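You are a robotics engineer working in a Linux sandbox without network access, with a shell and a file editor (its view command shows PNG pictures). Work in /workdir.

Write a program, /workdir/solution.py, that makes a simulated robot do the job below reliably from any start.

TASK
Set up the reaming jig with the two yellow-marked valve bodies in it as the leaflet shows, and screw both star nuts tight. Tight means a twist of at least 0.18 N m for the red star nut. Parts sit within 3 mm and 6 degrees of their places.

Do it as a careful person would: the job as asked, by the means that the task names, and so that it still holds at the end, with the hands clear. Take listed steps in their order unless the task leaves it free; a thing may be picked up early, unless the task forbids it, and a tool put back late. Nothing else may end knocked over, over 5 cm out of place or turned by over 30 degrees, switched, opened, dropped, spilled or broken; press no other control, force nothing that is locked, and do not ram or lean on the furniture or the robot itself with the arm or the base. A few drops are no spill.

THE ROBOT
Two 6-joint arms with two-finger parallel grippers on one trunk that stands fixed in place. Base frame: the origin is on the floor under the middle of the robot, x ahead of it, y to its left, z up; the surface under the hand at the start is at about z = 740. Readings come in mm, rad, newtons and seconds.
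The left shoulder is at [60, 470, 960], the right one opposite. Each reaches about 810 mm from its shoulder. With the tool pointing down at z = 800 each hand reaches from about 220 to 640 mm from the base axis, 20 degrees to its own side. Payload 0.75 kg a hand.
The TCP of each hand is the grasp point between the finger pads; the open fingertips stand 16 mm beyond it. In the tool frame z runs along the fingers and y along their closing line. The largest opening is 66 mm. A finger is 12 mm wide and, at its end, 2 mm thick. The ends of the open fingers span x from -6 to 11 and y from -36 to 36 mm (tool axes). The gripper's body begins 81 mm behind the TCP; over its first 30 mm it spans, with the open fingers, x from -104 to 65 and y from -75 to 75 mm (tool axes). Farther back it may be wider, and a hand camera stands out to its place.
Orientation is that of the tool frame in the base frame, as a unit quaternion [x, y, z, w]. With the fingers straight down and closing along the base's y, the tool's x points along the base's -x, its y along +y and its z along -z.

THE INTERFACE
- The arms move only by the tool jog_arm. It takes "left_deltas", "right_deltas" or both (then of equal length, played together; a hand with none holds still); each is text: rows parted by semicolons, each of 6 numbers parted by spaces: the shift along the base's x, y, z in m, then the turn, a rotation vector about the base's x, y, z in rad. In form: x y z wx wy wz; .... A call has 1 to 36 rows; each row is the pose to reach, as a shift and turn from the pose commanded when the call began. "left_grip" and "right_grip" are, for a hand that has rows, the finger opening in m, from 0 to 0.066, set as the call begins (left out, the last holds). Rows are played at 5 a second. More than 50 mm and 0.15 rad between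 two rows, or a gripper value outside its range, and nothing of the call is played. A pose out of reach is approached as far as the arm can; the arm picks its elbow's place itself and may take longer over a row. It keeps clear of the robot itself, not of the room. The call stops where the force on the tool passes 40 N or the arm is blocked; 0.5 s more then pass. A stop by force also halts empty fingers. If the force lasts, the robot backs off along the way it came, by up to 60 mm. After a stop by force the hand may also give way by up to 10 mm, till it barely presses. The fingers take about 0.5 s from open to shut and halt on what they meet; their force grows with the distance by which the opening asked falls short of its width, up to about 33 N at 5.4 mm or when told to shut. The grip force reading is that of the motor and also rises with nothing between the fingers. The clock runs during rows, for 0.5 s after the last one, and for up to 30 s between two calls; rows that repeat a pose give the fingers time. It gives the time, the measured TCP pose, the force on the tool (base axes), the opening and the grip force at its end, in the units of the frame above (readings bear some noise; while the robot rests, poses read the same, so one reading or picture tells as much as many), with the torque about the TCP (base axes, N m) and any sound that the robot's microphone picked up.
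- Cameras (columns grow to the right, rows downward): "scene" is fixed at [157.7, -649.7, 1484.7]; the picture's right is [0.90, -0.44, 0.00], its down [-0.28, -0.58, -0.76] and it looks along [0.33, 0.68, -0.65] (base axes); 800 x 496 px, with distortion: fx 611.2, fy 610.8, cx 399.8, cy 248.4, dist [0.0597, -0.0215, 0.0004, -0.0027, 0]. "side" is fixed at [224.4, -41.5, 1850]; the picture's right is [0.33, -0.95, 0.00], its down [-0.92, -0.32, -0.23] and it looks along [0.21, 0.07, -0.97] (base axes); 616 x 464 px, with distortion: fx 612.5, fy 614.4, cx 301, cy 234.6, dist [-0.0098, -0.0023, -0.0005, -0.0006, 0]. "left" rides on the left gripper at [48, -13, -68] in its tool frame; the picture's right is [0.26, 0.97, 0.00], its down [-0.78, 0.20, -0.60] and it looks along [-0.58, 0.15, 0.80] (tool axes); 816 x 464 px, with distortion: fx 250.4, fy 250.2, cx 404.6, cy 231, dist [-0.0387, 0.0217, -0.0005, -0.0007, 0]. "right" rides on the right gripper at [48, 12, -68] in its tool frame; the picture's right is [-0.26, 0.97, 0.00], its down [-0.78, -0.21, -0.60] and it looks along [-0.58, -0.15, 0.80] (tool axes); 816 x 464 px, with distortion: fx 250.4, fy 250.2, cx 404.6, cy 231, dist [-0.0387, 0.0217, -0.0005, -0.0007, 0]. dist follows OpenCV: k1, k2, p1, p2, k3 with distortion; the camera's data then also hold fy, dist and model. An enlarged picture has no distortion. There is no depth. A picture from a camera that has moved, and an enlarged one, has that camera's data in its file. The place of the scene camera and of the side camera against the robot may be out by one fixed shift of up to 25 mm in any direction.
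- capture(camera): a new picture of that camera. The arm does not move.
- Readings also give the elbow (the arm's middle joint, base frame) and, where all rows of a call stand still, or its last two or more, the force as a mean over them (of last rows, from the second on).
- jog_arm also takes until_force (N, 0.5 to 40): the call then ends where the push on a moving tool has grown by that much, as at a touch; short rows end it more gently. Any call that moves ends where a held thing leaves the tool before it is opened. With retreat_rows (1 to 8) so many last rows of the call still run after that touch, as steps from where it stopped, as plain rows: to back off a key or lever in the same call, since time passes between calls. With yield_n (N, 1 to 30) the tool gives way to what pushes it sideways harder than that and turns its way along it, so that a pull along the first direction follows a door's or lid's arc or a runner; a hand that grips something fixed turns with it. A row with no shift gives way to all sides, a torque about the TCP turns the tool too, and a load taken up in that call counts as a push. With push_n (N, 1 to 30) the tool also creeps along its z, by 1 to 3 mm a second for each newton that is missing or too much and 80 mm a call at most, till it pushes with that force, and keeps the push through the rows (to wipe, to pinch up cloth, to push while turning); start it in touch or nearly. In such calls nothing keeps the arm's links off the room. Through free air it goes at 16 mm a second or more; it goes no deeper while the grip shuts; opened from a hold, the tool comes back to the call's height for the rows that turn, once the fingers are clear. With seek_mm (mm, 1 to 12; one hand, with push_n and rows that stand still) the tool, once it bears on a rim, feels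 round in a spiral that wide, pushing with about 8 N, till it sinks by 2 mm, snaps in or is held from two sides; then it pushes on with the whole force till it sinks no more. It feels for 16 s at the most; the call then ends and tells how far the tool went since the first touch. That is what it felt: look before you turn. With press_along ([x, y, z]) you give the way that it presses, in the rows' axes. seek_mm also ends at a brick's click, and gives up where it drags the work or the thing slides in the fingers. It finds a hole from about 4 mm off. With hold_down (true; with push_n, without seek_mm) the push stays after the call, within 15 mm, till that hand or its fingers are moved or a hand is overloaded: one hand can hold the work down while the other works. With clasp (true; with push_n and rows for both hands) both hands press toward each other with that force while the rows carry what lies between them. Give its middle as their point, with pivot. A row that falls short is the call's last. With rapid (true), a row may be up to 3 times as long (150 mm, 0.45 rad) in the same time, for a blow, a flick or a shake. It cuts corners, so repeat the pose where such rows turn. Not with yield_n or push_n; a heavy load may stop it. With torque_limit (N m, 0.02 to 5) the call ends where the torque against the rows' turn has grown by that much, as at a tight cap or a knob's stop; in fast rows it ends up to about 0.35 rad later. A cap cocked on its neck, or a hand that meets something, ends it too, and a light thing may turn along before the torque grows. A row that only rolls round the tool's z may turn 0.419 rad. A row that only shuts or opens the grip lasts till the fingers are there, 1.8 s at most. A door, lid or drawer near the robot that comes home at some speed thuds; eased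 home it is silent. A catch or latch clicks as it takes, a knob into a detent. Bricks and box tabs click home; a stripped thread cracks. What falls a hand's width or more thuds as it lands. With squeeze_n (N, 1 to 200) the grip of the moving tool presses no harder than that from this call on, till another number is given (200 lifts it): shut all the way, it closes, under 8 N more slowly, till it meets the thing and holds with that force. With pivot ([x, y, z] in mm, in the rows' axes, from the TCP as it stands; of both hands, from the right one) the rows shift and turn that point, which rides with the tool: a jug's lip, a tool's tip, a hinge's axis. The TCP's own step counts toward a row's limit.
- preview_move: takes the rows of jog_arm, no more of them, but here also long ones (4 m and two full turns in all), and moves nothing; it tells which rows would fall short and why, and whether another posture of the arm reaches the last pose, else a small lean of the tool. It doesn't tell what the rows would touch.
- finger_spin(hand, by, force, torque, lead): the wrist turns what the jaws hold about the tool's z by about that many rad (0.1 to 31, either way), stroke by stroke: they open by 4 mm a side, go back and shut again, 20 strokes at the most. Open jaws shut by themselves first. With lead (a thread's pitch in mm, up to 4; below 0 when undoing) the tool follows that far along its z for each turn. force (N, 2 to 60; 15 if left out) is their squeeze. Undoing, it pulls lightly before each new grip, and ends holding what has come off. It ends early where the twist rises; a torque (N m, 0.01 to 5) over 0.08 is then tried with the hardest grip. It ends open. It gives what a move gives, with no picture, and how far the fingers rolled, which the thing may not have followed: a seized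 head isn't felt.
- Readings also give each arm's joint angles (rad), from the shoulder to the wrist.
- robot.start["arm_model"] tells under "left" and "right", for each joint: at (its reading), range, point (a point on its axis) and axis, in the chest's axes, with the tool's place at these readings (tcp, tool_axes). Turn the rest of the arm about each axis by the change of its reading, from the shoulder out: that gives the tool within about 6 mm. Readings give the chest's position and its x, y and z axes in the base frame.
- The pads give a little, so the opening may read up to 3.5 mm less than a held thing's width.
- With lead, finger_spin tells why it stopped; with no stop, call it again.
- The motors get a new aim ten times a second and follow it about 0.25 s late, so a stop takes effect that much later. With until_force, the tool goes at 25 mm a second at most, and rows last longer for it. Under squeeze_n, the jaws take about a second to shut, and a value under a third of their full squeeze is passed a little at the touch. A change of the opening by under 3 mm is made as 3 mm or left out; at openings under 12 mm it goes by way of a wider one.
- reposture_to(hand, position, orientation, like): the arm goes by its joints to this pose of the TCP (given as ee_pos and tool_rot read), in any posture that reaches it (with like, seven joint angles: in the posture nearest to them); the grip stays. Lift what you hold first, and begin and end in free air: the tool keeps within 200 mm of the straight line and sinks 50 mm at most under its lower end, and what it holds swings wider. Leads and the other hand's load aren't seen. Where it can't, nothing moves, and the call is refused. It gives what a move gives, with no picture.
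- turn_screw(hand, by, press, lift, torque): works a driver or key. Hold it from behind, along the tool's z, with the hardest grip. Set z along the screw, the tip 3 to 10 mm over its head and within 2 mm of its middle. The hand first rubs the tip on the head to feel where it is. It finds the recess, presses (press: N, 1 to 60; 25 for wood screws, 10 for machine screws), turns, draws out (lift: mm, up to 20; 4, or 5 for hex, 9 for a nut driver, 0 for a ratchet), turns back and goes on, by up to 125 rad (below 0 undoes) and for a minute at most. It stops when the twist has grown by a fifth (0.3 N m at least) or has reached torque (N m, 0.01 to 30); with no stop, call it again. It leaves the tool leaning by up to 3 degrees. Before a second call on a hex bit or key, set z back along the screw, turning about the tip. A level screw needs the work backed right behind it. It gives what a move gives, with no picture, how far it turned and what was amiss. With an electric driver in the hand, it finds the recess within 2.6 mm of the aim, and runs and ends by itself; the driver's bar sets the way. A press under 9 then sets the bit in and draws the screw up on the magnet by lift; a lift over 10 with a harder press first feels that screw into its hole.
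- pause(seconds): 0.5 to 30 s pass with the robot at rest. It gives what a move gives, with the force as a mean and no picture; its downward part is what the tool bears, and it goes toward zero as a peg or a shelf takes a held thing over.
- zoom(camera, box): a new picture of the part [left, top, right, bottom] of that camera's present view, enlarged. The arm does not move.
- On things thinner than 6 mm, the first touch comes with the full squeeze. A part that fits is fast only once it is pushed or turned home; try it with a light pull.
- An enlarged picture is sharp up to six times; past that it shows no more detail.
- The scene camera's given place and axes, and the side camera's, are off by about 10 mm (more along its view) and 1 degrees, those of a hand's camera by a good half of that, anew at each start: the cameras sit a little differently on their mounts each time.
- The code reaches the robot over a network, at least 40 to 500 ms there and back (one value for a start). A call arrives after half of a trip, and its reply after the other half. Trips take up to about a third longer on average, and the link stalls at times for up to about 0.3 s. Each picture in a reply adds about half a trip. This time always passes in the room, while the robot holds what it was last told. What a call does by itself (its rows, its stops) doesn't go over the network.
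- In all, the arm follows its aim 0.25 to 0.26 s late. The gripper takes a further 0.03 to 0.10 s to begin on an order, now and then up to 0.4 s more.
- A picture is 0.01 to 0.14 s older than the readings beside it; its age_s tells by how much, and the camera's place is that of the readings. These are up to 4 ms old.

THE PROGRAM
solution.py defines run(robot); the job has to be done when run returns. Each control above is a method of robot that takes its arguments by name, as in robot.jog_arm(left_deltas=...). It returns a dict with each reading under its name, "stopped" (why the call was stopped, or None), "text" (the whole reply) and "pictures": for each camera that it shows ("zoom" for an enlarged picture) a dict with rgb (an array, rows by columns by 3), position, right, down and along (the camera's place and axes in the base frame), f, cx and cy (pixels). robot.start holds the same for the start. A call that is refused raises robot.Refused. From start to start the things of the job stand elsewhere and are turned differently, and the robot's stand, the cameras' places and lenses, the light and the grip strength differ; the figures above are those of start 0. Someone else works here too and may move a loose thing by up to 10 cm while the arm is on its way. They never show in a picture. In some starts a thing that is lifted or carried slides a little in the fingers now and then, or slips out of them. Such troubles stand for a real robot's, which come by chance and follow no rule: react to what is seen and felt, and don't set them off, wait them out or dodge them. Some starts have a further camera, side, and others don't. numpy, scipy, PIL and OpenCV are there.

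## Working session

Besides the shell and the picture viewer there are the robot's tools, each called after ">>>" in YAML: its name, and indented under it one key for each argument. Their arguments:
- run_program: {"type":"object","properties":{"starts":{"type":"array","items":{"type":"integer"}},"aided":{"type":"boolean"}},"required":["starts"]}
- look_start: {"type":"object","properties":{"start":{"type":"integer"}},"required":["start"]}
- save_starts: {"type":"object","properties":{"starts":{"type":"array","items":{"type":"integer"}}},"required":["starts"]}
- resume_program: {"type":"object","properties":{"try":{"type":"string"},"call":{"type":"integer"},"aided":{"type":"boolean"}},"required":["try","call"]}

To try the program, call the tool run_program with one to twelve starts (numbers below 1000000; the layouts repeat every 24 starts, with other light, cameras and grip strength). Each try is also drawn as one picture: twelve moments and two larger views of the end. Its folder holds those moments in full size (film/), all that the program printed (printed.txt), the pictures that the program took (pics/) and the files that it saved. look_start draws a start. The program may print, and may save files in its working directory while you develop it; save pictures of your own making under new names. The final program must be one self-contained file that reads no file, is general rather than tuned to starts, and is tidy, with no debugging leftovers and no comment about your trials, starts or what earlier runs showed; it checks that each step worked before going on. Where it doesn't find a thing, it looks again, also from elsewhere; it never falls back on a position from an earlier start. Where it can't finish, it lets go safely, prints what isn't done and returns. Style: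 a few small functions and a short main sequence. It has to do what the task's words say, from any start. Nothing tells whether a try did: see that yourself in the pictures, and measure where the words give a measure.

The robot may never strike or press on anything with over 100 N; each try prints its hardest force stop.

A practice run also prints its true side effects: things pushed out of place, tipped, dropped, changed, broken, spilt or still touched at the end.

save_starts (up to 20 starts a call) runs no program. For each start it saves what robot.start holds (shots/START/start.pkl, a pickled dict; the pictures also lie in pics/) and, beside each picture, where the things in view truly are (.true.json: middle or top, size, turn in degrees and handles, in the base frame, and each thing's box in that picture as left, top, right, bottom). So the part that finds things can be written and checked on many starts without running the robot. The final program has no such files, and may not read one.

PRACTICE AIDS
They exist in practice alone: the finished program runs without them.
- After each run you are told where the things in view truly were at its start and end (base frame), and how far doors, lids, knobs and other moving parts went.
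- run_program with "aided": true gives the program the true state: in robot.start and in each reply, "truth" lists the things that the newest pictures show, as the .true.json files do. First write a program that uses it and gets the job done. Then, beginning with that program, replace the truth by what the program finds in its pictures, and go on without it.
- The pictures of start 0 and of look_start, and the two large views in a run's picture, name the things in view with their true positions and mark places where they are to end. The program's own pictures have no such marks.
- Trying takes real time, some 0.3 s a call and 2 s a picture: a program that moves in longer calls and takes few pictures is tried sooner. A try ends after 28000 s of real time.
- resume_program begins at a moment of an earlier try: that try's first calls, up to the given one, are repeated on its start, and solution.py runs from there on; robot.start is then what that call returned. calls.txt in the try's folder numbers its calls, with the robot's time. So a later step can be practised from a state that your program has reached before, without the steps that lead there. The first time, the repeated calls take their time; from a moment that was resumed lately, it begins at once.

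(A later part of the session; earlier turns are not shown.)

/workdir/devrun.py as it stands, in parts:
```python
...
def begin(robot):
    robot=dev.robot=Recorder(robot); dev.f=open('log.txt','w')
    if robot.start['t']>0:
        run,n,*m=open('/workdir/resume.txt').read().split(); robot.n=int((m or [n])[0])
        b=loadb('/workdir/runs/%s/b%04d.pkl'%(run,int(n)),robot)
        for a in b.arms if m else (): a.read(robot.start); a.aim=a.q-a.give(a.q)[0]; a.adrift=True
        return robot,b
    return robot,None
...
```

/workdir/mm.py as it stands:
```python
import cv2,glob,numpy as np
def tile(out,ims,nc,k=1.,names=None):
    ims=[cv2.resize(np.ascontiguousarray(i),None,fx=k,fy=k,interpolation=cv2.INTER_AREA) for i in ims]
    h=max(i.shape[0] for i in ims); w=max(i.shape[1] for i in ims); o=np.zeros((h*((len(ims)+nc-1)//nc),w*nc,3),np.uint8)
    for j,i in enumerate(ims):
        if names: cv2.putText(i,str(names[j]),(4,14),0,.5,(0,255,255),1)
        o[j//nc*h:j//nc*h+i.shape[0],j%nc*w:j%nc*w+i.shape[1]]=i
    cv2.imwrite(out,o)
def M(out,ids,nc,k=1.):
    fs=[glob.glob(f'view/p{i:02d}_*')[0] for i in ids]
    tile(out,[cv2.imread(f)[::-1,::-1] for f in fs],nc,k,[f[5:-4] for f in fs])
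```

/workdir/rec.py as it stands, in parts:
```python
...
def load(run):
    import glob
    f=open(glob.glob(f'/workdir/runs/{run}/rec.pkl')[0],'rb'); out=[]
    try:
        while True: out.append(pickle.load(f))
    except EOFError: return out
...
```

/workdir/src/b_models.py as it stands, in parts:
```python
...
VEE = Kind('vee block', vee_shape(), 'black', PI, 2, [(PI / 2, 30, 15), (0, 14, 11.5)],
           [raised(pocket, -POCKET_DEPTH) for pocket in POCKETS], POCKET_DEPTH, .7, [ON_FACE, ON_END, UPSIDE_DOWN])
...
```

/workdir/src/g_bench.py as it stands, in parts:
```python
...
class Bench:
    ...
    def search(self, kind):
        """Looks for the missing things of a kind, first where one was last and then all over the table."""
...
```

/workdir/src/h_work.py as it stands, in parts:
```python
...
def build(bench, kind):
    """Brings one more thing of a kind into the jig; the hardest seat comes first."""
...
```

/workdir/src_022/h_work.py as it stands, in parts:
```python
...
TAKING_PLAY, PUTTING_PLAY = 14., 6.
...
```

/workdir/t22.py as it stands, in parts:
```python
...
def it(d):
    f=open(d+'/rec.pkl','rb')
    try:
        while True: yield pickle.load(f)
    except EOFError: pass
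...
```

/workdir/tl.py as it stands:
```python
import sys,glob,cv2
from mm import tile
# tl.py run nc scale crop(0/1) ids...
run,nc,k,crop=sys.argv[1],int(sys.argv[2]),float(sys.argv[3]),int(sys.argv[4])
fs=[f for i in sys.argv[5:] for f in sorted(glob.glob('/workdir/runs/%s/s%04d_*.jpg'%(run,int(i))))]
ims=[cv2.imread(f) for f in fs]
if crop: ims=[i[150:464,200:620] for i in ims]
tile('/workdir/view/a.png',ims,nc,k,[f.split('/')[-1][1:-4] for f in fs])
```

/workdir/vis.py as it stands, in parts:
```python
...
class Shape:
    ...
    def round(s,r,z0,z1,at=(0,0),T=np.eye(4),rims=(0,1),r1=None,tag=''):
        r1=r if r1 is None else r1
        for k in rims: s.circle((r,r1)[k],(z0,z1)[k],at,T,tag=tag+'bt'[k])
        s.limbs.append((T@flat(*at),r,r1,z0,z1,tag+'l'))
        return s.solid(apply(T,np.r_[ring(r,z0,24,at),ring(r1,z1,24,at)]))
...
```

View /workdir/runs/025_start1/film.png

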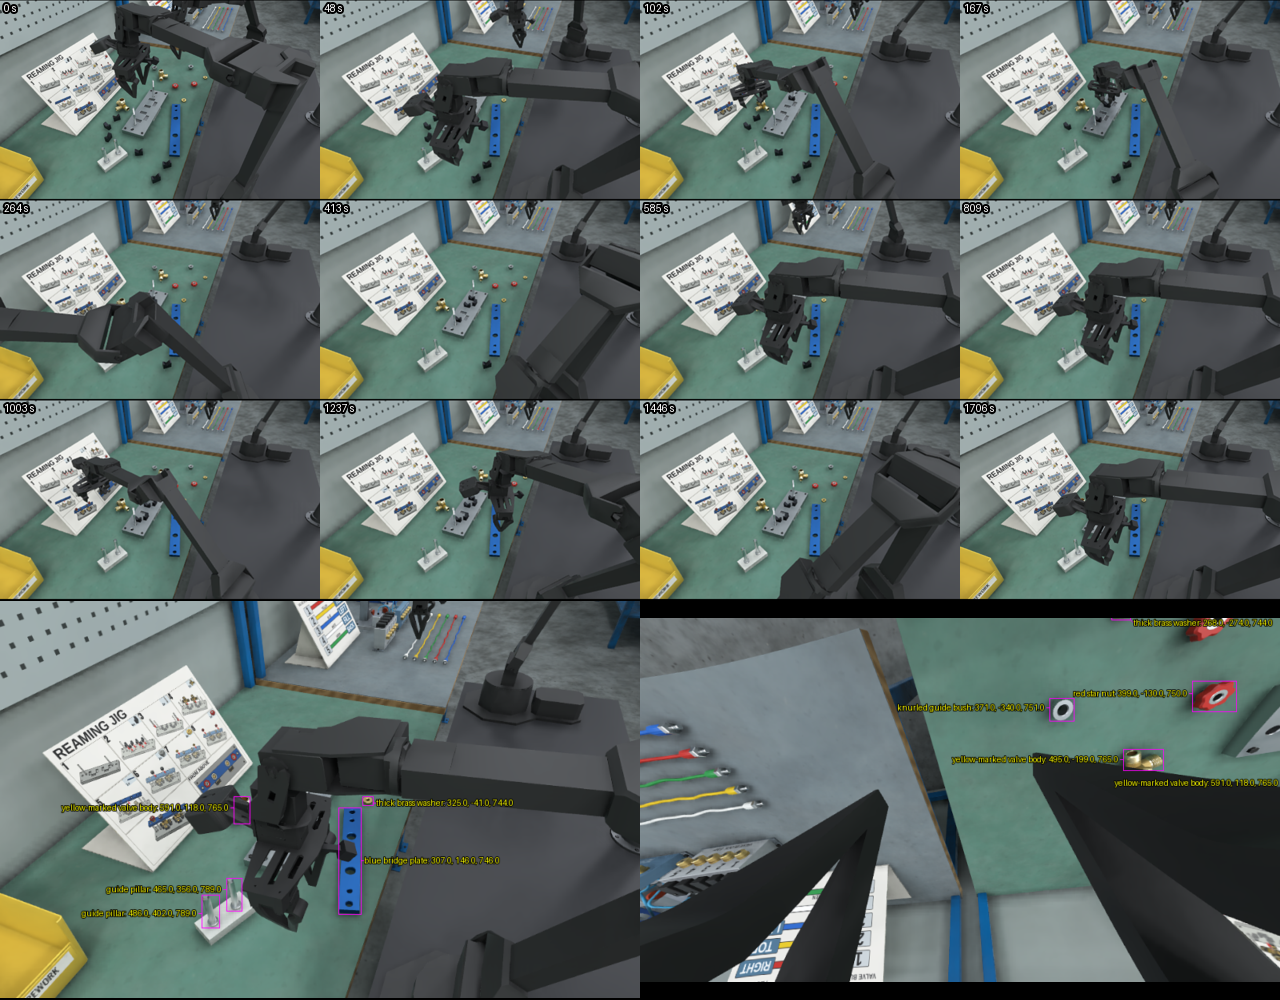

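```bash
cd /workdir && cat t22.py; python t22.py '0*' 2>&1 | cut -c1-200 | tail -30; python tl.py 025_start1 2 0.8 0 119 130 133 136
```

```text
# slips: time and way since the grip, per run
import glob,pickle,numpy as np,sys,re
def it(d):
    f=open(d+'/rec.pkl','rb')
    try:
        while True: yield pickle.load(f)
    except EOFError: pass
for d in sorted(x for p in sys.argv[1:] for x in glob.glob('runs/'+p)):
    if not glob.glob(d+'/rec.pkl'): continue
    g=None; n=0; out=[]
    for k,(name,a,r) in enumerate(it(d)):
        for h in ('left','right'):
            if a.get(h+'_grip')==0 and 't' in r: g=(h,r['t'],np.array(r[h+'_ee_pos']),k); n+=1; first=True
        if g and 'left the tool' in str(r.get('stopped')):
            p=np.array(r[g[0]+'_ee_pos']); out.append('#%d call%d +%d dt%.1f dz%.0f dxy%.0f'%(n,k,k-g[3],r['t']-g[1],p[2]-g[2][2],np.hypot(*(p-g[2])[:2])))
    print(d[5:],n,'grips',out)
017_start0 5 grips []
018_start0 13 grips []
019_start0 4 grips []
020_start0 3 grips []
021_start0 30 grips []
022_start12 24 grips ['#6 call147 +3 dt9.3 dz45 dxy175', '#8 call365 +1 dt2.2 dz24 dxy5', '#21 call2564 +2 dt3.8 dz94 dxy29']
022_start3 6 grips []
022_start5 7 grips []
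022_start8 11 grips []
023_start48 0 grips []
023_start49 0 grips []
023_start50 0 grips []
023_start52 0 grips []
023_start54 0 grips []
023_start57 0 grips []
023_start58 0 grips []
023_start59 0 grips []
023_start61 0 grips []
023_start62 0 grips []
023_start63 0 grips []
023_start64 0 grips []
024_start65 0 grips []
024_start66 0 grips []
024_start67 0 grips []
024_start68 0 grips []
024_start69 0 grips []
024_start70 0 grips []
024_start71 0 grips []
025_start1 6 grips ['#5 call126 +2 dt3.6 dz108 dxy20']
025_start4 12 grips []
```

View /workdir/view/a.png

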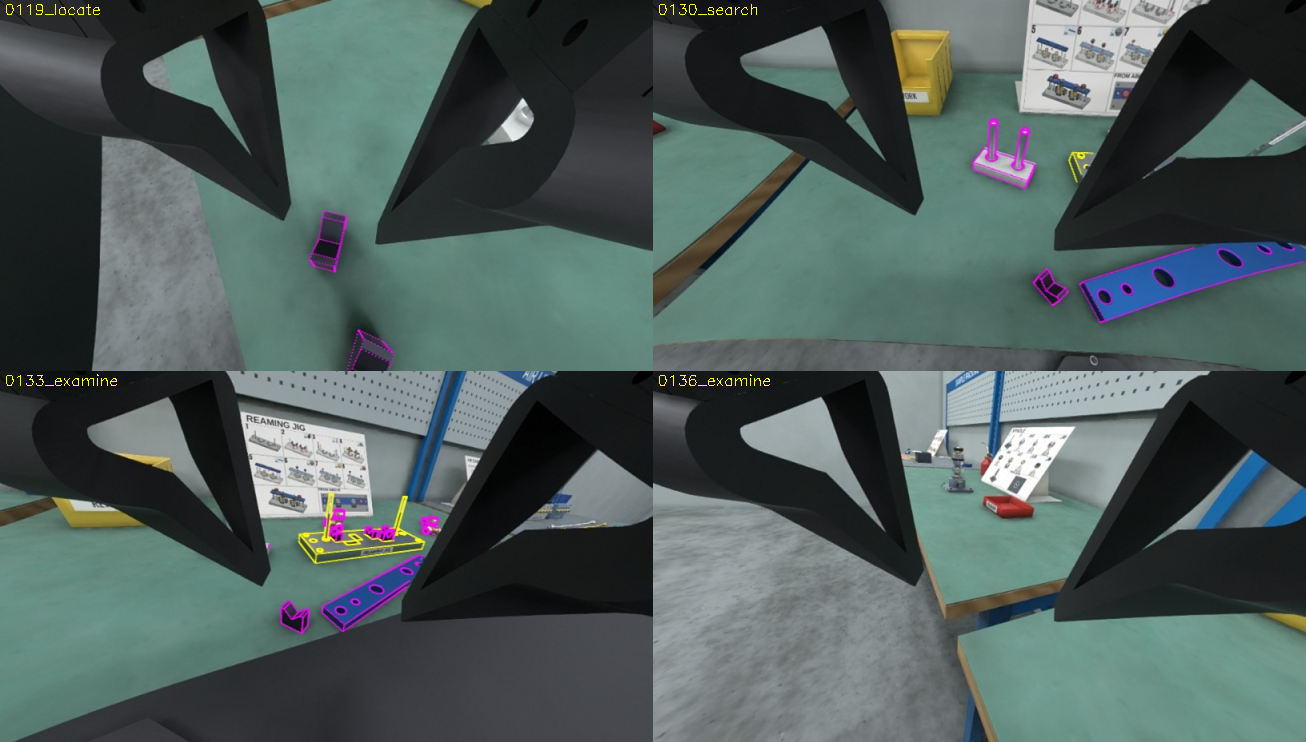

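```bash
cd /workdir && python - <<'E'
import glob,re,collections
tot=collections.Counter(); 
for f in sorted(glob.glob('runs/*/log.txt')):
    cur=None
    for l in open(f):
        if ' MOVE ' in l:
            m=re.search(r'MOVE (\w+ ?\w*) <.*(left|right) (\d+) ',l); cur=(m[1].strip(),m[3]) if m else None
        if 'gripped' in l and cur: tot[cur]+=1; g=l.split('gripped')[1].strip()
        if 'left the tool' in l and cur: print(f.split('/')[1],l.split()[0],cur,g,l.split('stopped')[1][:12])
print(tot)
E
```

```text
013_start0 107 ('vee block', '30') 29.40 30 [0.6 -0.0 1.6]  in row 4 (l
013_start0 a_geo.Trouble: ('vee block', '30') 29.40 30 [0.6 -0.0 1.6]  in row 4 (l
015_start0 277 ('bridge plate', '40') 39.60 40 [0.5 -0.1 -0.5]  in row 5 (l
015_start7 491 ('washer', '24') 22.80 24 [1.0 -0.6 -1.5]  in row 1 (r
022_start12 147 ('vee block', '30') 29.60 30 [0.5 -0.3 -0.1]  in row 5 (r
022_start12 365 ('vee block', '30') 29.60 30 [1.5 -1.5 -0.0]  in row 5 (r
022_start12 2564 ('vee block', '30') 29.60 30 [1.0 -0.1 -0.3]  in row 5 (r
025_start1 126 ('vee block', '14') 13.40 14 [-1.9 -0.4 -0.6]  in row 5 (l
Counter({('vee block', '30'): 52, ('vee block', '14'): 42, ('guide pillar', '12'): 12, ('star nut', '35'): 8, ('valve body', '27'): 6, ('guide bush', '30'): 6, ('washer', '24'): 5, ('bridge plate', '40'): 3})
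```

```bash
cd /workdir && cat > calls.py <<'E'
import sys,numpy as np
from rec import load
L=load(sys.argv[1]); 
for n in range(int(sys.argv[2]),int(sys.argv[3])+1):
    name,k,r=L[n]
    if name=='capture': print(n,'cap'); continue
    h=k.get('hand') or ('left' if 'left_deltas' in k else 'right')
    rows=k.get(h+'_deltas','').split(';')
    print(n,name[:3],h[0],'%.0f'%r['t'],r[h+'_ee_pos'],'g',r[h+'_finger_gap'],'F',np.round(r[h+'_wrist_force']).astype(int),np.delete(r[h+'_joint angles'],2).round(2),len(rows),np.round(np.array(rows[-1].split()[:3],float)*1000,1),(r['stopped'] or '')[:70])
E
awk '$1>=220 && $1<=270' runs/025_start4/log.txt | grep -v " cal " | cut -c1-220; python calls.py 025_start4 223 238; python tl.py 025_start4 2 0.8 0 226 227 228 229 266
```

```text
 220   432   lower [0.8 -0.7 -24.0] [1.8 0.2 -15.3] [-0.5 0.8 -15.6] [-2.0 -1.4 -16.5] [-0.7 -1.6 -16.6] [-1.3 0.4 -16.6] [0.2 0.3 -15.9] [-0.6 0.4 -12.9] [0.4 0.2 -8.4] [0.5 0.3 -5.2] [-0.1 0.7 0.9]
 222   435 MOVE guide pillar <525.7 73.7 759.8 y59.0 t0.1> [132.0 10.0] <520.0 -189.7 760.0 y-91.1 t0.0> right 12 4.88 <523.9 61.8 825.3 y81.5 t49.9> <516.7 -201.4 825.5 y73.9 t50.0>
 227   453   locate <525.7 73.7 759.8 y59.0 t0.1> <525.0 74.2 759.6 y59.0 t0.2> 0.80
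 229   457    settle [-0.1 0.2 1.3]
 231   460   gripped 10.80 12 [-0.3 0.9 -0.4]
 233   464 TROUBLE stopped in row 3 (right hand): the force on the tool passed its limit at 46 N (the readings are from after the stop); the commanded pose is now the measured one
 233   464 NOTE lost <530.7 72.6 790.1 y58.7 t1.6>
 262   535   new rack <722.4 -187.5 741.9 y76.9 t0.3> 1251.87 []
 262   535   new guide pillar <717.1 -212.0 760.1 y76.9 t0.3> 1251.87 []
 262   535 MOVE guide pillar <717.1 -212.0 760.1 y76.9 t0.3> [132.0 10.0] <520.0 -189.7 760.0 y-91.1 t0.0> right 12 2.90 <705.8 -213.7 827.2 y9.5 t41.3> <522.7 -200.5 827.1 y103.9 t41.0>
 266   546   locate <717.1 -212.0 760.1 y76.9 t0.3> <717.2 -211.2 760.7 y76.9 t0.2> 0.32
 266   546 TROUBLE the guide pillar does not show
223 jog l 442 [276.1, 484.6, 1018.1] g 19.0 F [4 1 2] [-0.06 -0.48  2.17 -0.    1.42 -0.06] 27 [-251.   408.5  122.2] 
224 jog l 444 [275.8, 482.6, 1017.3] g 19.0 F [1 1 2] [-0.06 -0.48  2.18  0.    1.42 -0.06] 3 [ 1.  -1.8 -3.2] 
225 jog r 452 [517.3, 55.8, 883.4] g 42.2 F [-6 -5  2] [0.7  0.98 0.81 0.82 0.8  2.04] 35 [ 222.1  533.1 -123.6] 
226 jog r 453 [521.3, 54.5, 863.1] g 42.2 F [-5 -6  2] [0.7  1.02 0.8  0.83 0.79 2.01] 4 [  4.9  -1.9 -19.9] 
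227 cap
228 jog r 456 [519.6, 68.6, 851.3] g 26.3 F [-7 -7  1] [0.72 1.09 0.71 0.82 0.79 2.05] 3 [ -3.2  14.5 -13.8] 
229 jog r 457 [522.0, 67.4, 851.0] g 26.3 F [-3 -2  1] [0.71 1.09 0.7  0.82 0.79 2.05] 2 [ 4.1 -3.1  0.5] 
230 jog r 459 [521.5, 66.6, 826.8] g 26.3 F [1 0 2] [0.71 1.13 0.72 0.86 0.75 1.99] 4 [ -1.2  -1.2 -30.3] 
231 jog r 460 [522.3, 66.5, 826.4] g 10.8 F [1 0 4] [0.71 1.13 0.73 0.86 0.75 2.  ] 4 [0. 0. 0.] 
232 jog r 463 [525.5, 66.1, 857.4] g 1.9 F [ 14  14 -10] [0.71 1.08 0.72 0.82 0.78 2.04] 8 [ 3.7  3.3 62. ] 
233 jog r 464 [525.6, 66.2, 856.9] g 1.9 F [ 3  4 -6] [0.72 1.08 0.7  0.78 0.78 2.07] 25 [  -9.4 -268.5   97.7] stopped in row 3 (right hand): the force on the tool passed its limit 
234 jog r 466 [525.5, 66.1, 856.5] g 1.9 F [ 4  6 -5] [0.72 1.08 0.7  0.74 0.78 2.1 ] 6 [-1.1 -0.6 71.9] stopped in row 5 (right hand): the force on the tool passed its limit 
235 jog r 468 [525.4, 66.1, 856.2] g 1.9 F [ 4  6 -4] [0.72 1.08 0.68 0.71 0.79 2.12] 7 [-1.1 -0.7 71.9] stopped in row 6 (right hand): the force on the tool passed its limit 
236 jog r 470 [525.3, 66.0, 856.1] g 1.9 F [ 4  6 -6] [0.73 1.09 0.68 0.69 0.8  2.13] 7 [-1.2 -0.8 71.9] stopped in row 5 (right hand): the force on the tool passed its limit 
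237 jog r 472 [525.2, 66.1, 855.8] g 2.0 F [ 4  6 -7] [0.73 1.09 0.66 0.66 0.8  2.15] 7 [-1.2 -0.9 71.9] stopped in row 5 (right hand): the force on the tool passed its limit 
238 jog r 474 [525.2, 66.1, 855.7] g 2.0 F [ 3  5 -6] [0.74 1.09 0.66 0.64 0.81 2.15] 7 [-1.3 -1.  71.8] stopped in row 5 (right hand): the force on the tool passed its limit 
```

```bash
cd /workdir && python calls.py 025_start4 238 250; ls runs/025_start4/ | head -80 | tr '\n' ' '; ls runs/025_start4/film; python tl.py 025_start4 2 0.8 0 221 222 227 240 241 242 243 244 245 246 247
```

```text
238 jog r 474 [525.2, 66.1, 855.7] g 2.0 F [ 3  5 -6] [0.74 1.09 0.66 0.64 0.81 2.15] 7 [-1.3 -1.  71.8] stopped in row 5 (right hand): the force on the tool passed its limit 
239 jog r 476 [525.1, 66.1, 855.5] g 2.0 F [ 4  5 -5] [0.74 1.09 0.65 0.63 0.81 2.17] 7 [-1.3 -1.  71.9] stopped in row 5 (right hand): the force on the tool passed its limit 
240 jog r 478 [525.1, 66.1, 855.3] g 2.2 F [ 5  4 -6] [0.74 1.09 0.64 0.6  0.82 2.18] 7 [-1.3 -1.  71.9] stopped in row 5 (right hand): the force on the tool passed its limit 
241 rep r 479 [525.2, 66.3, 855.2] g 2.2 F [ 0  1 -4] [0.74 1.09 0.64 0.6  0.82 2.18] 1 [] 
242 jog r 486 [337.5, -229.0, 987.8] g 66.0 F [4 2 0] [ 0.7   0.01  1.8   0.02  1.26 -0.02] 29 [-189.4 -299.2  119.2] 
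243 jog r 487 [339.0, -228.8, 986.5] g 66.0 F [-2 -3  0] [ 0.7   0.02  1.8   0.02  1.26 -0.02] 3 [ 4.9  4.1 -4.6] 
244 cap
245 jog r 496 [700.9, -605.0, 844.1] g 66.0 F [-8  2  2] [-0.22  0.96  0.8   0.03  0.96  0.02] 35 [ 363.2 -379.3 -136.8] 
246 jog r 498 [701.9, -602.6, 843.9] g 66.0 F [-8  2  1] [-0.21  0.96  0.79  0.03  0.97  0.02] 3 [-0.4  3.9 -0.5] 
247 cap
248 jog r 505 [546.0, -218.4, 982.6] g 66.0 F [9 6 1] [0.47 0.68 0.81 0.02 1.58 0.  ] 26 [-160.5  382.3  147.4] 
249 jog r 506 [547.9, -220.0, 980.2] g 66.0 F [-7 -4 -1] [0.47 0.69 0.8  0.02 1.59 0.  ] 3 [  4.7  -1.1 -14.5] 
250 cap
b0032.pkl b0052.pkl b0074.pkl b0097.pkl b0135.pkl b0177.pkl b0195.pkl b0233.pkl b0266.pkl b0417.pkl b0569.pkl calls.txt film film.png log.txt pics printed.txt rec.pkl s0035_locate.jpg s0042_above.jpg s0052_seat.jpg s0057_locate.jpg s0064_above.jpg s0074_seat.jpg s0078_locate.jpg s0085_above.jpg s0097_seat.jpg s0102_locate.jpg s0109_above.jpg s0118_locate.jpg s0126_above.jpg s0135_seat.jpg s0140_locate.jpg s0148_above.jpg s0158_locate.jpg s0166_above.jpg s0177_seat.jpg s0181_locate.jpg s0189_above.jpg s0195_seat.jpg s0201_locate.jpg s0210_above.jpg s0227_locate.jpg s0244_search.jpg s0247_examine.jpg s0250_search.jpg s0253_examine.jpg s0256_search.jpg s0259_search.jpg s0262_examine.jpg s0266_locate.jpg s0269_search.jpg s0272_search.jpg s0275_search.jpg s0278_examine.jpg s0281_search.jpg s0284_search.jpg s0287_search.jpg s0290_search.jpg s0293_examine.jpg s0299_search.jpg s0302_search.jpg s0305_search.jpg s0308_examine.jpg s0311_examine.jpg s0315_examine.jpg s0319_examine.jpg s0319_found.jpg s0323_locate.jpg s0331_above.jpg s0339_above.jpg s0371_above.jpg s0381_above.jpg s0387_above.jpg s0393_above.jpg s0402_above.jpg s0413_above.jpg s0421_above.jpg s0437_locate.jpg s0448_above.jpg 00_0s.png
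01_37s.png
02_82s.png
03_130s.png
04_183s.png
05_269s.png
06_339s.png
07_466s.png
08_650s.png
09_844s.png
10_937s.png
11_1050s.png
```

```bash
cd /workdir && python - <<'E'
import cv2,glob
from mm import tile
d='runs/025_start4/'
fs=[d+'film/07_466s.png']+[glob.glob(d+'s%04d_*'%i)[0] for i in (227,244,247,250,319)]
ims=[cv2.resize(cv2.imread(f),(816,464)) for f in fs]
tile('/workdir/view/a.png',ims,2,.8,[f.split('/')[-1] for f in fs])
E
```

```text
(no output)
```

View /workdir/view/a.png

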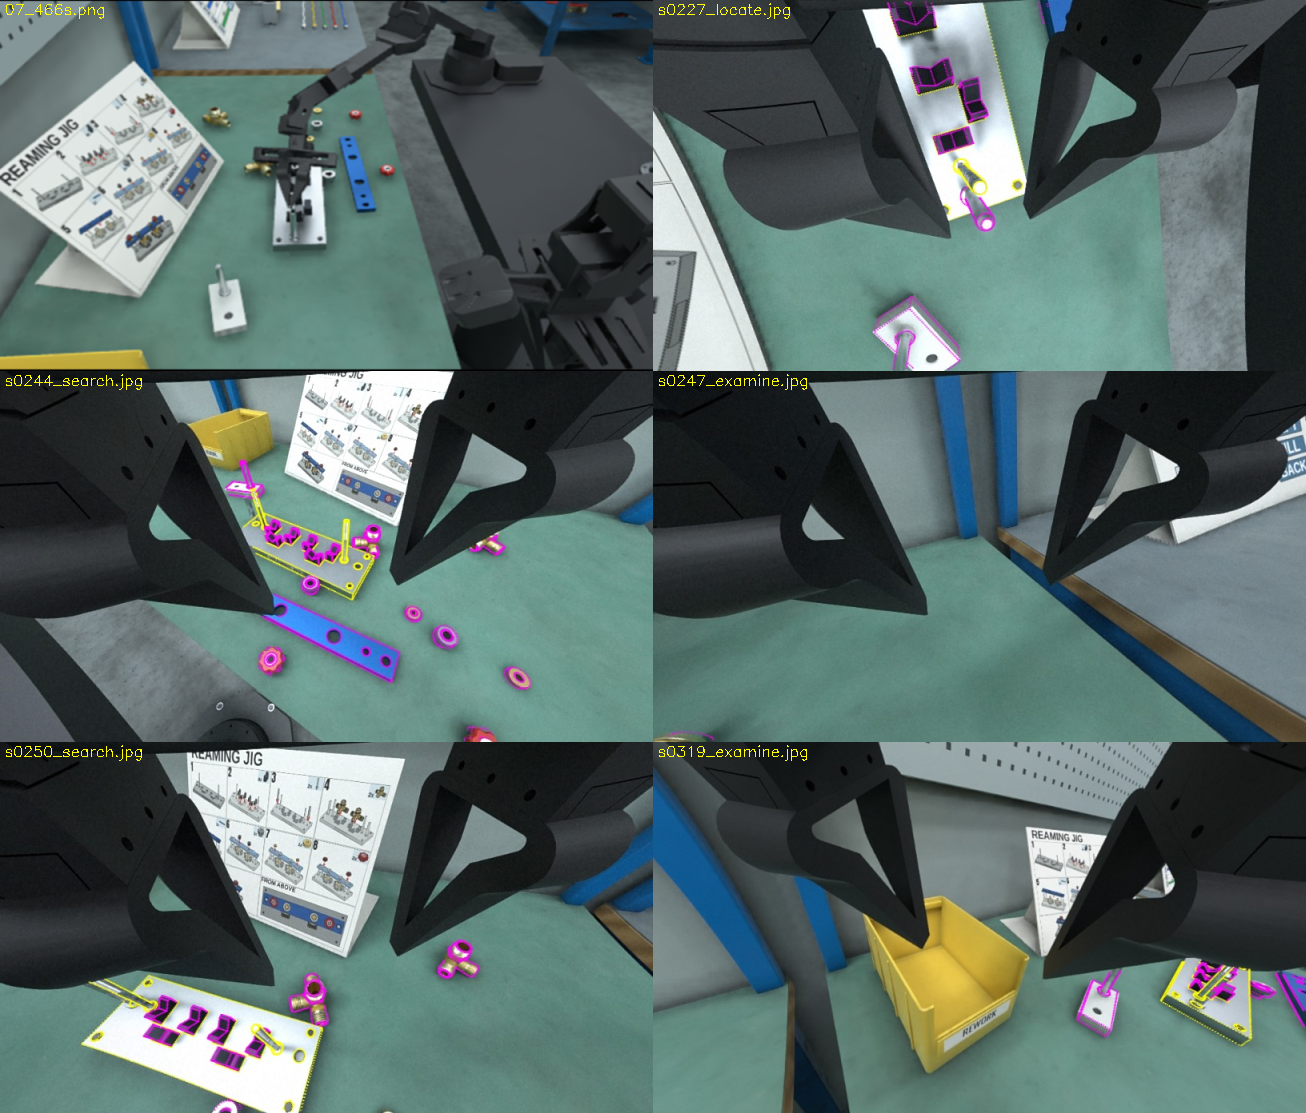

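```bash
cd /workdir && echo "025_start1 115" > resume.txt && cat > solution.py <<'E'
import sys; sys.path[:0]=['/workdir','/workdir/src']
from devrun import *
def run(robot):
    robot,bench=begin(robot)
    try:
        for k in range(2): build(bench,VEE)
    except Trouble as e: log('NOTE FAILED',e)
    except Exception: log(traceback.format_exc()[-500:])
    robot.pause(seconds=2)
E
head -3 runs/025_start1/calls.txt | cut -c1-150; sed -n 114,118p runs/025_start1/calls.txt | cut -c1-100
```

```text
1 1.6 s reposture_to
2 3.9 s reposture_to
3 5.6 s jog_arm
114 201.6 s jog_arm
115 201.8 s capture
116 204.9 s jog_arm
117 209.4 s jog_arm
118 211.7 s jog_arm
```

>>> resume_program:
  try: "025_start1"
  call: 115

```text
start 1: the program ran to its end; ended at 227 s after 13 calls; force stops 0; side effects: none; picture: runs/026_start1/film.png
truly, at the start (base frame, mm): black vee block middle [293.0, 398.0, 753.0], turned 46.0 degrees; black vee block middle [277.0, 334.0, 753.0], turned 38.0 degrees; black vee block middle [395.0, 322.0, 753.0], turned -154.0 degrees; black vee block middle [572.0, 189.0, 753.0], turned 48.0 degrees; black vee block middle [583.0, 247.0, 753.0], turned 165.0 degrees; black vee block middle [544.0, 300.0, 753.0], turned -92.0 degrees; blue bridge plate middle [307.0, 146.0, 746.0], turned 107.0 degrees; yellow-marked valve body middle [591.0, 118.0, 765.0], turned 158.0 degrees; guide pillar middle [486.0, 402.0, 789.0], turned -114.0 degrees; knurled guide bush middle [371.0, -340.0, 751.0], turned -121.0 degrees; thick brass washer middle [325.0, -41.0, 744.0], turned -75.0 degrees; yellow-marked valve body middle [495.0, -199.0, 765.0], turned -69.0 degrees; guide pillar middle [465.0, 356.0, 789.0], turned -114.0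 degrees; knurled guide bush middle [573.0, -258.0, 751.0], turned 154.0 degrees; thick brass washer middle [268.0, -274.0, 744.0], turned -80.0 degrees; red star nut middle [399.0, -130.0, 750.0], turned 37.0 degrees
truly, at the end (base frame, mm): black vee block middle [369.0, 516.0, 747.0], turned 102.0 degrees; black vee block middle [277.0, 334.0, 753.0], turned 38.0 degrees; black vee block middle [470.0, 78.0, 766.0], turned 180.0 degrees; black vee block middle [470.0, 177.0, 766.0], turned -179.0 degrees; black vee block middle [443.0, 50.0, 766.0], turned 90.0 degrees; black vee block middle [470.0, 24.0, 766.0], turned -180.0 degrees; blue bridge plate middle [307.0, 146.0, 746.0], turned 107.0 degrees; yellow-marked valve body middle [591.0, 118.0, 765.0], turned 158.0 degrees; guide pillar middle [486.0, 402.0, 789.0], turned -114.0 degrees; knurled guide bush middle [371.0, -340.0, 751.0], turned -121.0 degrees; thick brass washer middle [325.0, -41.0, 744.0], turned -75.0 degrees; yellow-marked valve body middle [495.0, -199.0, 765.0], turned -69.0 degrees; guide pillar middle [465.0, 356.0, 789.0], turned -114.0 degrees; knurled guide bush middle [573.0, -258.0, 751.0], turned 154.0 degrees; thick brass washer middle [268.0, -274.0, 744.0], turned -80.0 degrees; red star nut middle [399.0, -130.0, 750.0], turned 37.0 degrees
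```

```bash
cd /workdir && python lg.py 026 0 200 | cut -c1-200; python calls.py 026_start1 9 13; cat > solution.py <<'E'
import sys; sys.path[:0]=['/workdir','/workdir/src']
from devrun import *
def run(robot):
    robot,bench=begin(robot)
    g=Arm.grip
    Arm.grip=lambda s,o: g(s,o or s.opening-TAKING_PLAY-4.5)
    try:
        for k in range(2): build(bench,VEE)
    except Trouble as e: log('NOTE FAILED',e)
    except Exception: log(traceback.format_exc()[-500:])
    robot.pause(seconds=2)
E
```

```text
== 026_start1 1 moves
115 vee [-50 -17] l14 c0.3 t8: !127 FAILED stopped in row 5 (left hand): held thing left tool; c
9 jog l 219 [297.6, 402.1, 765.2] g 27.6 F [-1  0 -4] [0.19 0.26 2.44 0.22 0.54 0.74] 2 [ 4.4 -1.8  5.4] 
10 jog l 220 [298.6, 401.8, 766.3] g 13.4 F [ 1 -1  1] [0.19 0.26 2.44 0.22 0.54 0.74] 4 [0. 0. 0.] 
11 jog l 222 [298.3, 401.5, 787.6] g 13.4 F [ 0  1 -4] [0.19 0.18 2.44 0.2  0.61 0.77] 3 [-1.4  0.5 22.4] 
12 jog l 224 [316.8, 390.9, 874.3] g 0.0 F [1 1 1] [ 0.22 -0.04  2.29  0.12  0.96  0.73] 23 [ 140.  -259.3   80.5] stopped in row 5 (left hand): the held thing left the tool; the comman
13 pau r 227 [289.3, -480.6, 1019.4] g 66.0 F [0 0 1] [-0.04 -0.42  2.12 -0.    1.44 -0.04] 1 [] 
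```

>>> resume_program:
  try: "025_start1"
  call: 115

```text
start 1: the program ran to its end; ended at 277 s after 45 calls; force stops 0; side effects: none; picture: runs/027_start1/film.png
truly, at the start (base frame, mm): black vee block middle [293.0, 398.0, 753.0], turned 46.0 degrees; black vee block middle [277.0, 334.0, 753.0], turned 38.0 degrees; black vee block middle [395.0, 322.0, 753.0], turned -154.0 degrees; black vee block middle [572.0, 189.0, 753.0], turned 48.0 degrees; black vee block middle [583.0, 247.0, 753.0], turned 165.0 degrees; black vee block middle [544.0, 300.0, 753.0], turned -92.0 degrees; blue bridge plate middle [307.0, 146.0, 746.0], turned 107.0 degrees; yellow-marked valve body middle [591.0, 118.0, 765.0], turned 158.0 degrees; guide pillar middle [486.0, 402.0, 789.0], turned -114.0 degrees; knurled guide bush middle [371.0, -340.0, 751.0], turned -121.0 degrees; thick brass washer middle [325.0, -41.0, 744.0], turned -75.0 degrees; yellow-marked valve body middle [495.0, -199.0, 765.0], turned -69.0 degrees; guide pillar middle [465.0, 356.0, 789.0], turned -114.0 degrees; knurled guide bush middle [573.0, -258.0, 751.0], turned 154.0 degrees; thick brass washer middle [268.0, -274.0, 744.0], turned -80.0 degrees; red star nut middle [399.0, -130.0, 750.0], turned 37.0 degrees
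truly, at the end (base frame, mm): black vee block middle [443.0, 150.0, 766.0], turned -90.0 degrees; black vee block middle [470.0, 123.0, 766.0], turned 0.0 degrees; black vee block middle [470.0, 78.0, 766.0], turned 180.0 degrees; black vee block middle [470.0, 177.0, 766.0], turned -179.0 degrees; black vee block middle [443.0, 50.0, 766.0], turned 90.0 degrees; black vee block middle [470.0, 24.0, 766.0], turned -180.0 degrees; blue bridge plate middle [307.0, 146.0, 746.0], turned 107.0 degrees; yellow-marked valve body middle [591.0, 118.0, 765.0], turned 158.0 degrees; guide pillar middle [486.0, 402.0, 789.0], turned -114.0 degrees; knurled guide bush middle [371.0, -340.0, 751.0], turned -121.0 degrees; thick brass washer middle [325.0, -41.0, 744.0], turned -75.0 degrees; yellow-marked valve body middle [495.0, -199.0, 765.0], turned -69.0 degrees; guide pillar middle [465.0, 356.0, 789.0], turned -114.0 degrees; knurled guide bush middle [573.0, -258.0, 751.0], turned 154.0 degrees; thick brass washer middle [268.0, -274.0, 744.0], turned -80.0 degrees; red star nut middle [399.0, -130.0, 750.0], turned 37.0 degrees
```

```bash
cd /workdir && grep -v " cal " runs/027_start1/log.txt | cut -c1-200; python - <<'E'
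from rec import load
for run in ('026_start1','027_start1'):
  L=load(run)
  for n in range(8,16):
    if n>=len(L): break
    name,k,r=L[n]
    if name!='capture': print(n,name,r['t'],r['left_ee_pos'],r['left_finger_gap'],r['left_grasp_force'],k.get('left_grip'))
E
python tl.py 027_start1 2 1.5 1 128 129 130
```

```text
 115     0 MOVE vee block <307.2 405.6 739.7 y42.9 t0.1> [-50.0 -17.0] <445.0 151.3 753.0 y-93.0 t0.0> left 14 0.38 <311.0 409.2 767.3 y-137.1 t8.0> <444.7 146.1 780.6 y87.0 t8.0>
 119   211   locate <307.2 405.6 739.7 y42.9 t0.1> <307.9 406.5 738.8 y42.8 t0.4> 0.70
 122   216    settle [0.3 -1.2 0.3]
 123   217    settle [-2.4 -0.3 -0.8]
 124   218    settle [0.9 -0.7 0.2]
 125   220   gripped 13.70 14 [1.5 -0.7 0.2]
 129   229   in hand 0.87 [0.5 -0.0 -0.2] [0.2 -0.3 -0.0] 13.70
 134   235   lower [-0.9 -1.1 -21.2] [1.1 -0.4 -12.6] [0.5 0.6 -10.4] [1.0 -0.8 -5.7] [0.2 0.3 -2.4] [0.6 0.2 1.4]
 137   239   seat 0.87 [-0.1 0.1 -1.4] 2.50
 137   239 MOVE vee block <287.6 342.7 739.6 y36.0 t0.1> [-23.0 10.0] <470.6 122.9 753.0 y-3.0 t0.0> left 30 1.80 <289.6 340.0 770.6 y126.0 t0.1> <470.4 119.5 784.0 y87.0 t0.0>
 141   247   locate <287.6 342.7 739.6 y36.0 t0.1> <288.5 342.7 738.3 y34.8 t0.3> 0.79
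 144   252   gripped 29.50 30 [1.1 0.9 -0.7]
 148   260   in hand 0.88 [-0.2 0.1 -0.1] [0.0 -0.2 -0.1] 29.50
 156   270   lower [1.0 -1.2 -18.7] [0.4 -1.5 -10.1] [-0.5 1.2 -9.8] [0.6 -0.3 -9.4] [-0.6 1.0 -7.0] [-0.1 0.4 -4.3] [-0.6 0.8 -2.7] [-0.1 0.6 -0.5] [0.3 0.2 2.1]
 159   273   seat 0.75 [-0.2 0.4 -1.0] 2.49
8 jog_arm 217.5 [295.4, 403.0, 764.1] 27.6 0.1 None
9 jog_arm 218.7 [297.6, 402.1, 765.2] 27.6 0.0 None
10 jog_arm 220.4 [298.6, 401.8, 766.3] 13.4 33.2 0.0
11 jog_arm 221.7 [298.3, 401.5, 787.6] 13.4 33.3 None
12 jog_arm 224.0 [316.8, 390.9, 874.3] 0.0 25.8 None
13 pause 226.7 [316.7, 390.9, 874.3] 0.0 26.4 None
8 jog_arm 216.9 [299.7, 402.2, 766.1] 27.6 0.0 None
9 jog_arm 218.0 [296.5, 402.3, 765.2] 27.6 0.0 None
10 jog_arm 219.7 [296.0, 402.3, 765.2] 13.7 20.8 0.0095
11 jog_arm 221.3 [296.5, 402.2, 786.4] 13.7 21.1 None
12 jog_arm 226.8 [441.1, 145.3, 865.2] 13.7 21.2 None
13 jog_arm 228.7 [443.4, 145.6, 800.7] 13.7 20.9 None
15 jog_arm 230.8 [441.7, 144.8, 792.0] 13.7 21.2 None
```

```bash
cd /workdir && cat > solution.py <<'E'
import sys; sys.path[:0]=['/workdir','/workdir/src']
from devrun import *
def run(robot):
    robot,bench=begin(robot)
    g=Arm.grip
    Arm.grip=lambda s,o: g(s,o or s.opening-TAKING_PLAY-7)
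    try:
        for k in range(1): build(bench,VEE)
    except Trouble as e: log('NOTE FAILED',e)
    except Exception: log(traceback.format_exc()[-500:])
    robot.pause(seconds=2)
E
```

```text
(no output)
```

>>> resume_program:
  try: "025_start1"
  call: 115

```text
start 1: the program ran to its end; ended at 243 s after 22 calls; force stops 0; side effects: none; picture: runs/028_start1/film.png
truly, at the start (base frame, mm): black vee block middle [293.0, 398.0, 753.0], turned 46.0 degrees; black vee block middle [277.0, 334.0, 753.0], turned 38.0 degrees; black vee block middle [395.0, 322.0, 753.0], turned -154.0 degrees; black vee block middle [572.0, 189.0, 753.0], turned 48.0 degrees; black vee block middle [583.0, 247.0, 753.0], turned 165.0 degrees; black vee block middle [544.0, 300.0, 753.0], turned -92.0 degrees; blue bridge plate middle [307.0, 146.0, 746.0], turned 107.0 degrees; yellow-marked valve body middle [591.0, 118.0, 765.0], turned 158.0 degrees; guide pillar middle [486.0, 402.0, 789.0], turned -114.0 degrees; knurled guide bush middle [371.0, -340.0, 751.0], turned -121.0 degrees; thick brass washer middle [325.0, -41.0, 744.0], turned -75.0 degrees; yellow-marked valve body middle [495.0, -199.0, 765.0], turned -69.0 degrees; guide pillar middle [465.0, 356.0, 789.0], turned -114.0 degrees; knurled guide bush middle [573.0, -258.0, 751.0], turned 154.0 degrees; thick brass washer middle [268.0, -274.0, 744.0], turned -80.0 degrees; red star nut middle [399.0, -130.0, 750.0], turned 37.0 degrees
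truly, at the end (base frame, mm): black vee block middle [443.0, 150.0, 766.0], turned -90.0 degrees; black vee block middle [277.0, 334.0, 753.0], turned 38.0 degrees; black vee block middle [470.0, 78.0, 766.0], turned 180.0 degrees; black vee block middle [470.0, 177.0, 766.0], turned -179.0 degrees; black vee block middle [443.0, 50.0, 766.0], turned 90.0 degrees; black vee block middle [470.0, 24.0, 766.0], turned -180.0 degrees; blue bridge plate middle [307.0, 146.0, 746.0], turned 107.0 degrees; yellow-marked valve body middle [591.0, 118.0, 765.0], turned 158.0 degrees; guide pillar middle [486.0, 402.0, 789.0], turned -114.0 degrees; knurled guide bush middle [371.0, -340.0, 751.0], turned -121.0 degrees; thick brass washer middle [325.0, -41.0, 744.0], turned -75.0 degrees; yellow-marked valve body middle [495.0, -199.0, 765.0], turned -69.0 degrees; guide pillar middle [465.0, 356.0, 789.0], turned -114.0 degrees; knurled guide bush middle [573.0, -258.0, 751.0], turned 154.0 degrees; thick brass washer middle [268.0, -274.0, 744.0], turned -80.0 degrees; red star nut middle [399.0, -130.0, 750.0], turned 37.0 degrees
```

```bash
cd /workdir && grep -v " cal " runs/028_start1/log.txt | cut -c1-160 | sed -n 2,9p; python - <<'E'
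from rec import load
for run in ('028_start1',):
  L=load(run)
  for n in range(7,14):
    name,k,r=L[n]
    if name!='capture': print(n,name,r['t'],r['left_ee_pos'],r['left_finger_gap'],r['left_grasp_force'],k.get('left_grip'))
from t22 import it
import numpy as np
for run,n in (('013_start0',107),('015_start0',277),('015_start7',491),('022_start12',147),('022_start12',365),('022_start12',2564)):
    print(run)
    for k,(name,a,r) in enumerate(it('runs/'+run)):
        if n-3<=k<=n and name!='capture':
            h='left' if 'left_deltas' in a else 'right'
            rows=np.array([x.split() for x in a[h+'_deltas'].split(';')],float)
            print('  ',k,r['t'],r[h+'_ee_pos'],r[h+'_finger_gap'],r[h+'_grasp_force'],len(rows),(rows[:6,2]*1000).round() if k==n else '',(np.hypot(rows[:6,0],rows[:6,1])*1000).round() if k==n else '',(r['stopped'] or '')[:17],'thud' in r['text'])
        if k>n: break
E
```

```text
 119   212   locate <307.2 405.6 739.7 y42.9 t0.1> <307.8 406.5 738.6 y42.8 t0.7> 0.73
 121   215    settle [-0.4 -0.4 -0.0]
 123   218    settle [-1.0 -0.6 0.1]
 124   219   gripped 13.70 14 [-1.1 -0.2 0.1]
 128   228   in hand 0.83 [0.2 -0.1 -0.7] [1.6 -0.1 -0.1] 13.70
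 133   235   lower [1.9 -0.8 -20.7] [-1.1 -1.2 -15.3] [-0.1 -0.7 -8.0] [-1.1 0.8 -5.2] [0.9 -0.4 -1.2] [0.4 0.7 1.1]
 136   239   seat 0.83 [0.5 0.3 -1.5] 1.01
7 jog_arm 216.5 [297.7, 403.8, 766.7] 27.6 0.0 None
8 jog_arm 217.6 [298.3, 402.3, 765.1] 27.6 0.0 None
9 jog_arm 219.3 [298.5, 401.9, 764.9] 13.7 21.6 0.007
10 jog_arm 220.8 [295.6, 401.9, 787.1] 13.7 21.6 None
11 jog_arm 226.3 [440.3, 143.7, 865.0] 13.7 21.9 None
12 jog_arm 228.2 [441.7, 144.0, 800.0] 13.7 21.8 None
013_start0
   104 164.6 [442.3, 264.9, 772.8] 44.5 0.1 2    False
   105 165.5 [441.3, 263.9, 770.3] 44.5 0.0 1    False
   106 167.2 [441.5, 263.8, 769.9] 29.4 33.1 4    False
   107 169.4 [442.5, 263.4, 796.2] 0.0 26.0 4 [ 9. 19. 28. 38.] [2. 4. 6. 8.] stopped in row 4  False
015_start0
   274 426.7 [315.1, 105.3, 756.4] 54.1 0.5 1    False
   275 428.3 [314.5, 105.1, 756.1] 39.6 33.2 4    False
   276 429.7 [316.6, 104.3, 778.4] 39.6 33.1 4    False
   277 431.5 [320.4, 103.8, 908.3] 0.0 26.4 10 [ 30.  58.  86. 114. 142. 144.] [ 2.  1.  1.  3.  4. 34.] stopped in row 5  False
015_start7
   488 787.5 [387.7, -419.3, 756.3] 37.6 0.1 1    False
   489 789.3 [388.0, -417.5, 756.5] 22.8 24.4 4    False
   490 790.7 [390.8, -417.0, 775.5] 24.1 0.0 3    False
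   491 792.3 [390.5, -416.9, 783.7] 0.0 16.0 21 [ 29.  57.  85. 113. 141. 140.] [ 4.  3.  2.  1.  0. 24.] stopped in row 1  False
022_start12
   144 260.0 [366.6, 15.1, 766.0] 29.6 23.2 4    False
   145 261.6 [370.3, 15.7, 790.1] 29.6 22.7 5    False
   146 268.0 [472.1, -124.1, 856.3] 29.6 23.2 28    False
   147 269.3 [473.7, -123.6, 811.1] 0.0 16.2 5 [-14. -28. -53. -53. -53.] [0. 1. 1. 1. 1.] stopped in row 5  False
022_start12
   362 604.0 [367.6, 16.6, 768.6] 44.0 0.0 2    False
   363 605.0 [365.5, 18.9, 768.7] 44.0 0.2 2    False
   364 606.6 [365.1, 19.8, 768.9] 29.6 22.8 4    False
   365 608.8 [369.4, 16.8, 792.8] 0.0 18.1 5 [ 9. 19. 28. 37. 37.] [2. 3. 5. 7. 7.] stopped in row 5  False
022_start12
   2561 3788.3 [365.1, 16.4, 769.0] 44.0 0.1 3    False
   2562 3789.9 [365.3, 16.7, 769.0] 29.6 23.5 4    False
   2563 3791.5 [366.0, 14.6, 789.0] 29.6 23.2 5    False
   2564 3793.7 [389.9, 0.6, 863.2] 0.0 18.2 21 [35. 66. 64. 62. 60. 58.] [ 4.  3. 12. 22. 32. 42.] stopped in row 5  False
```

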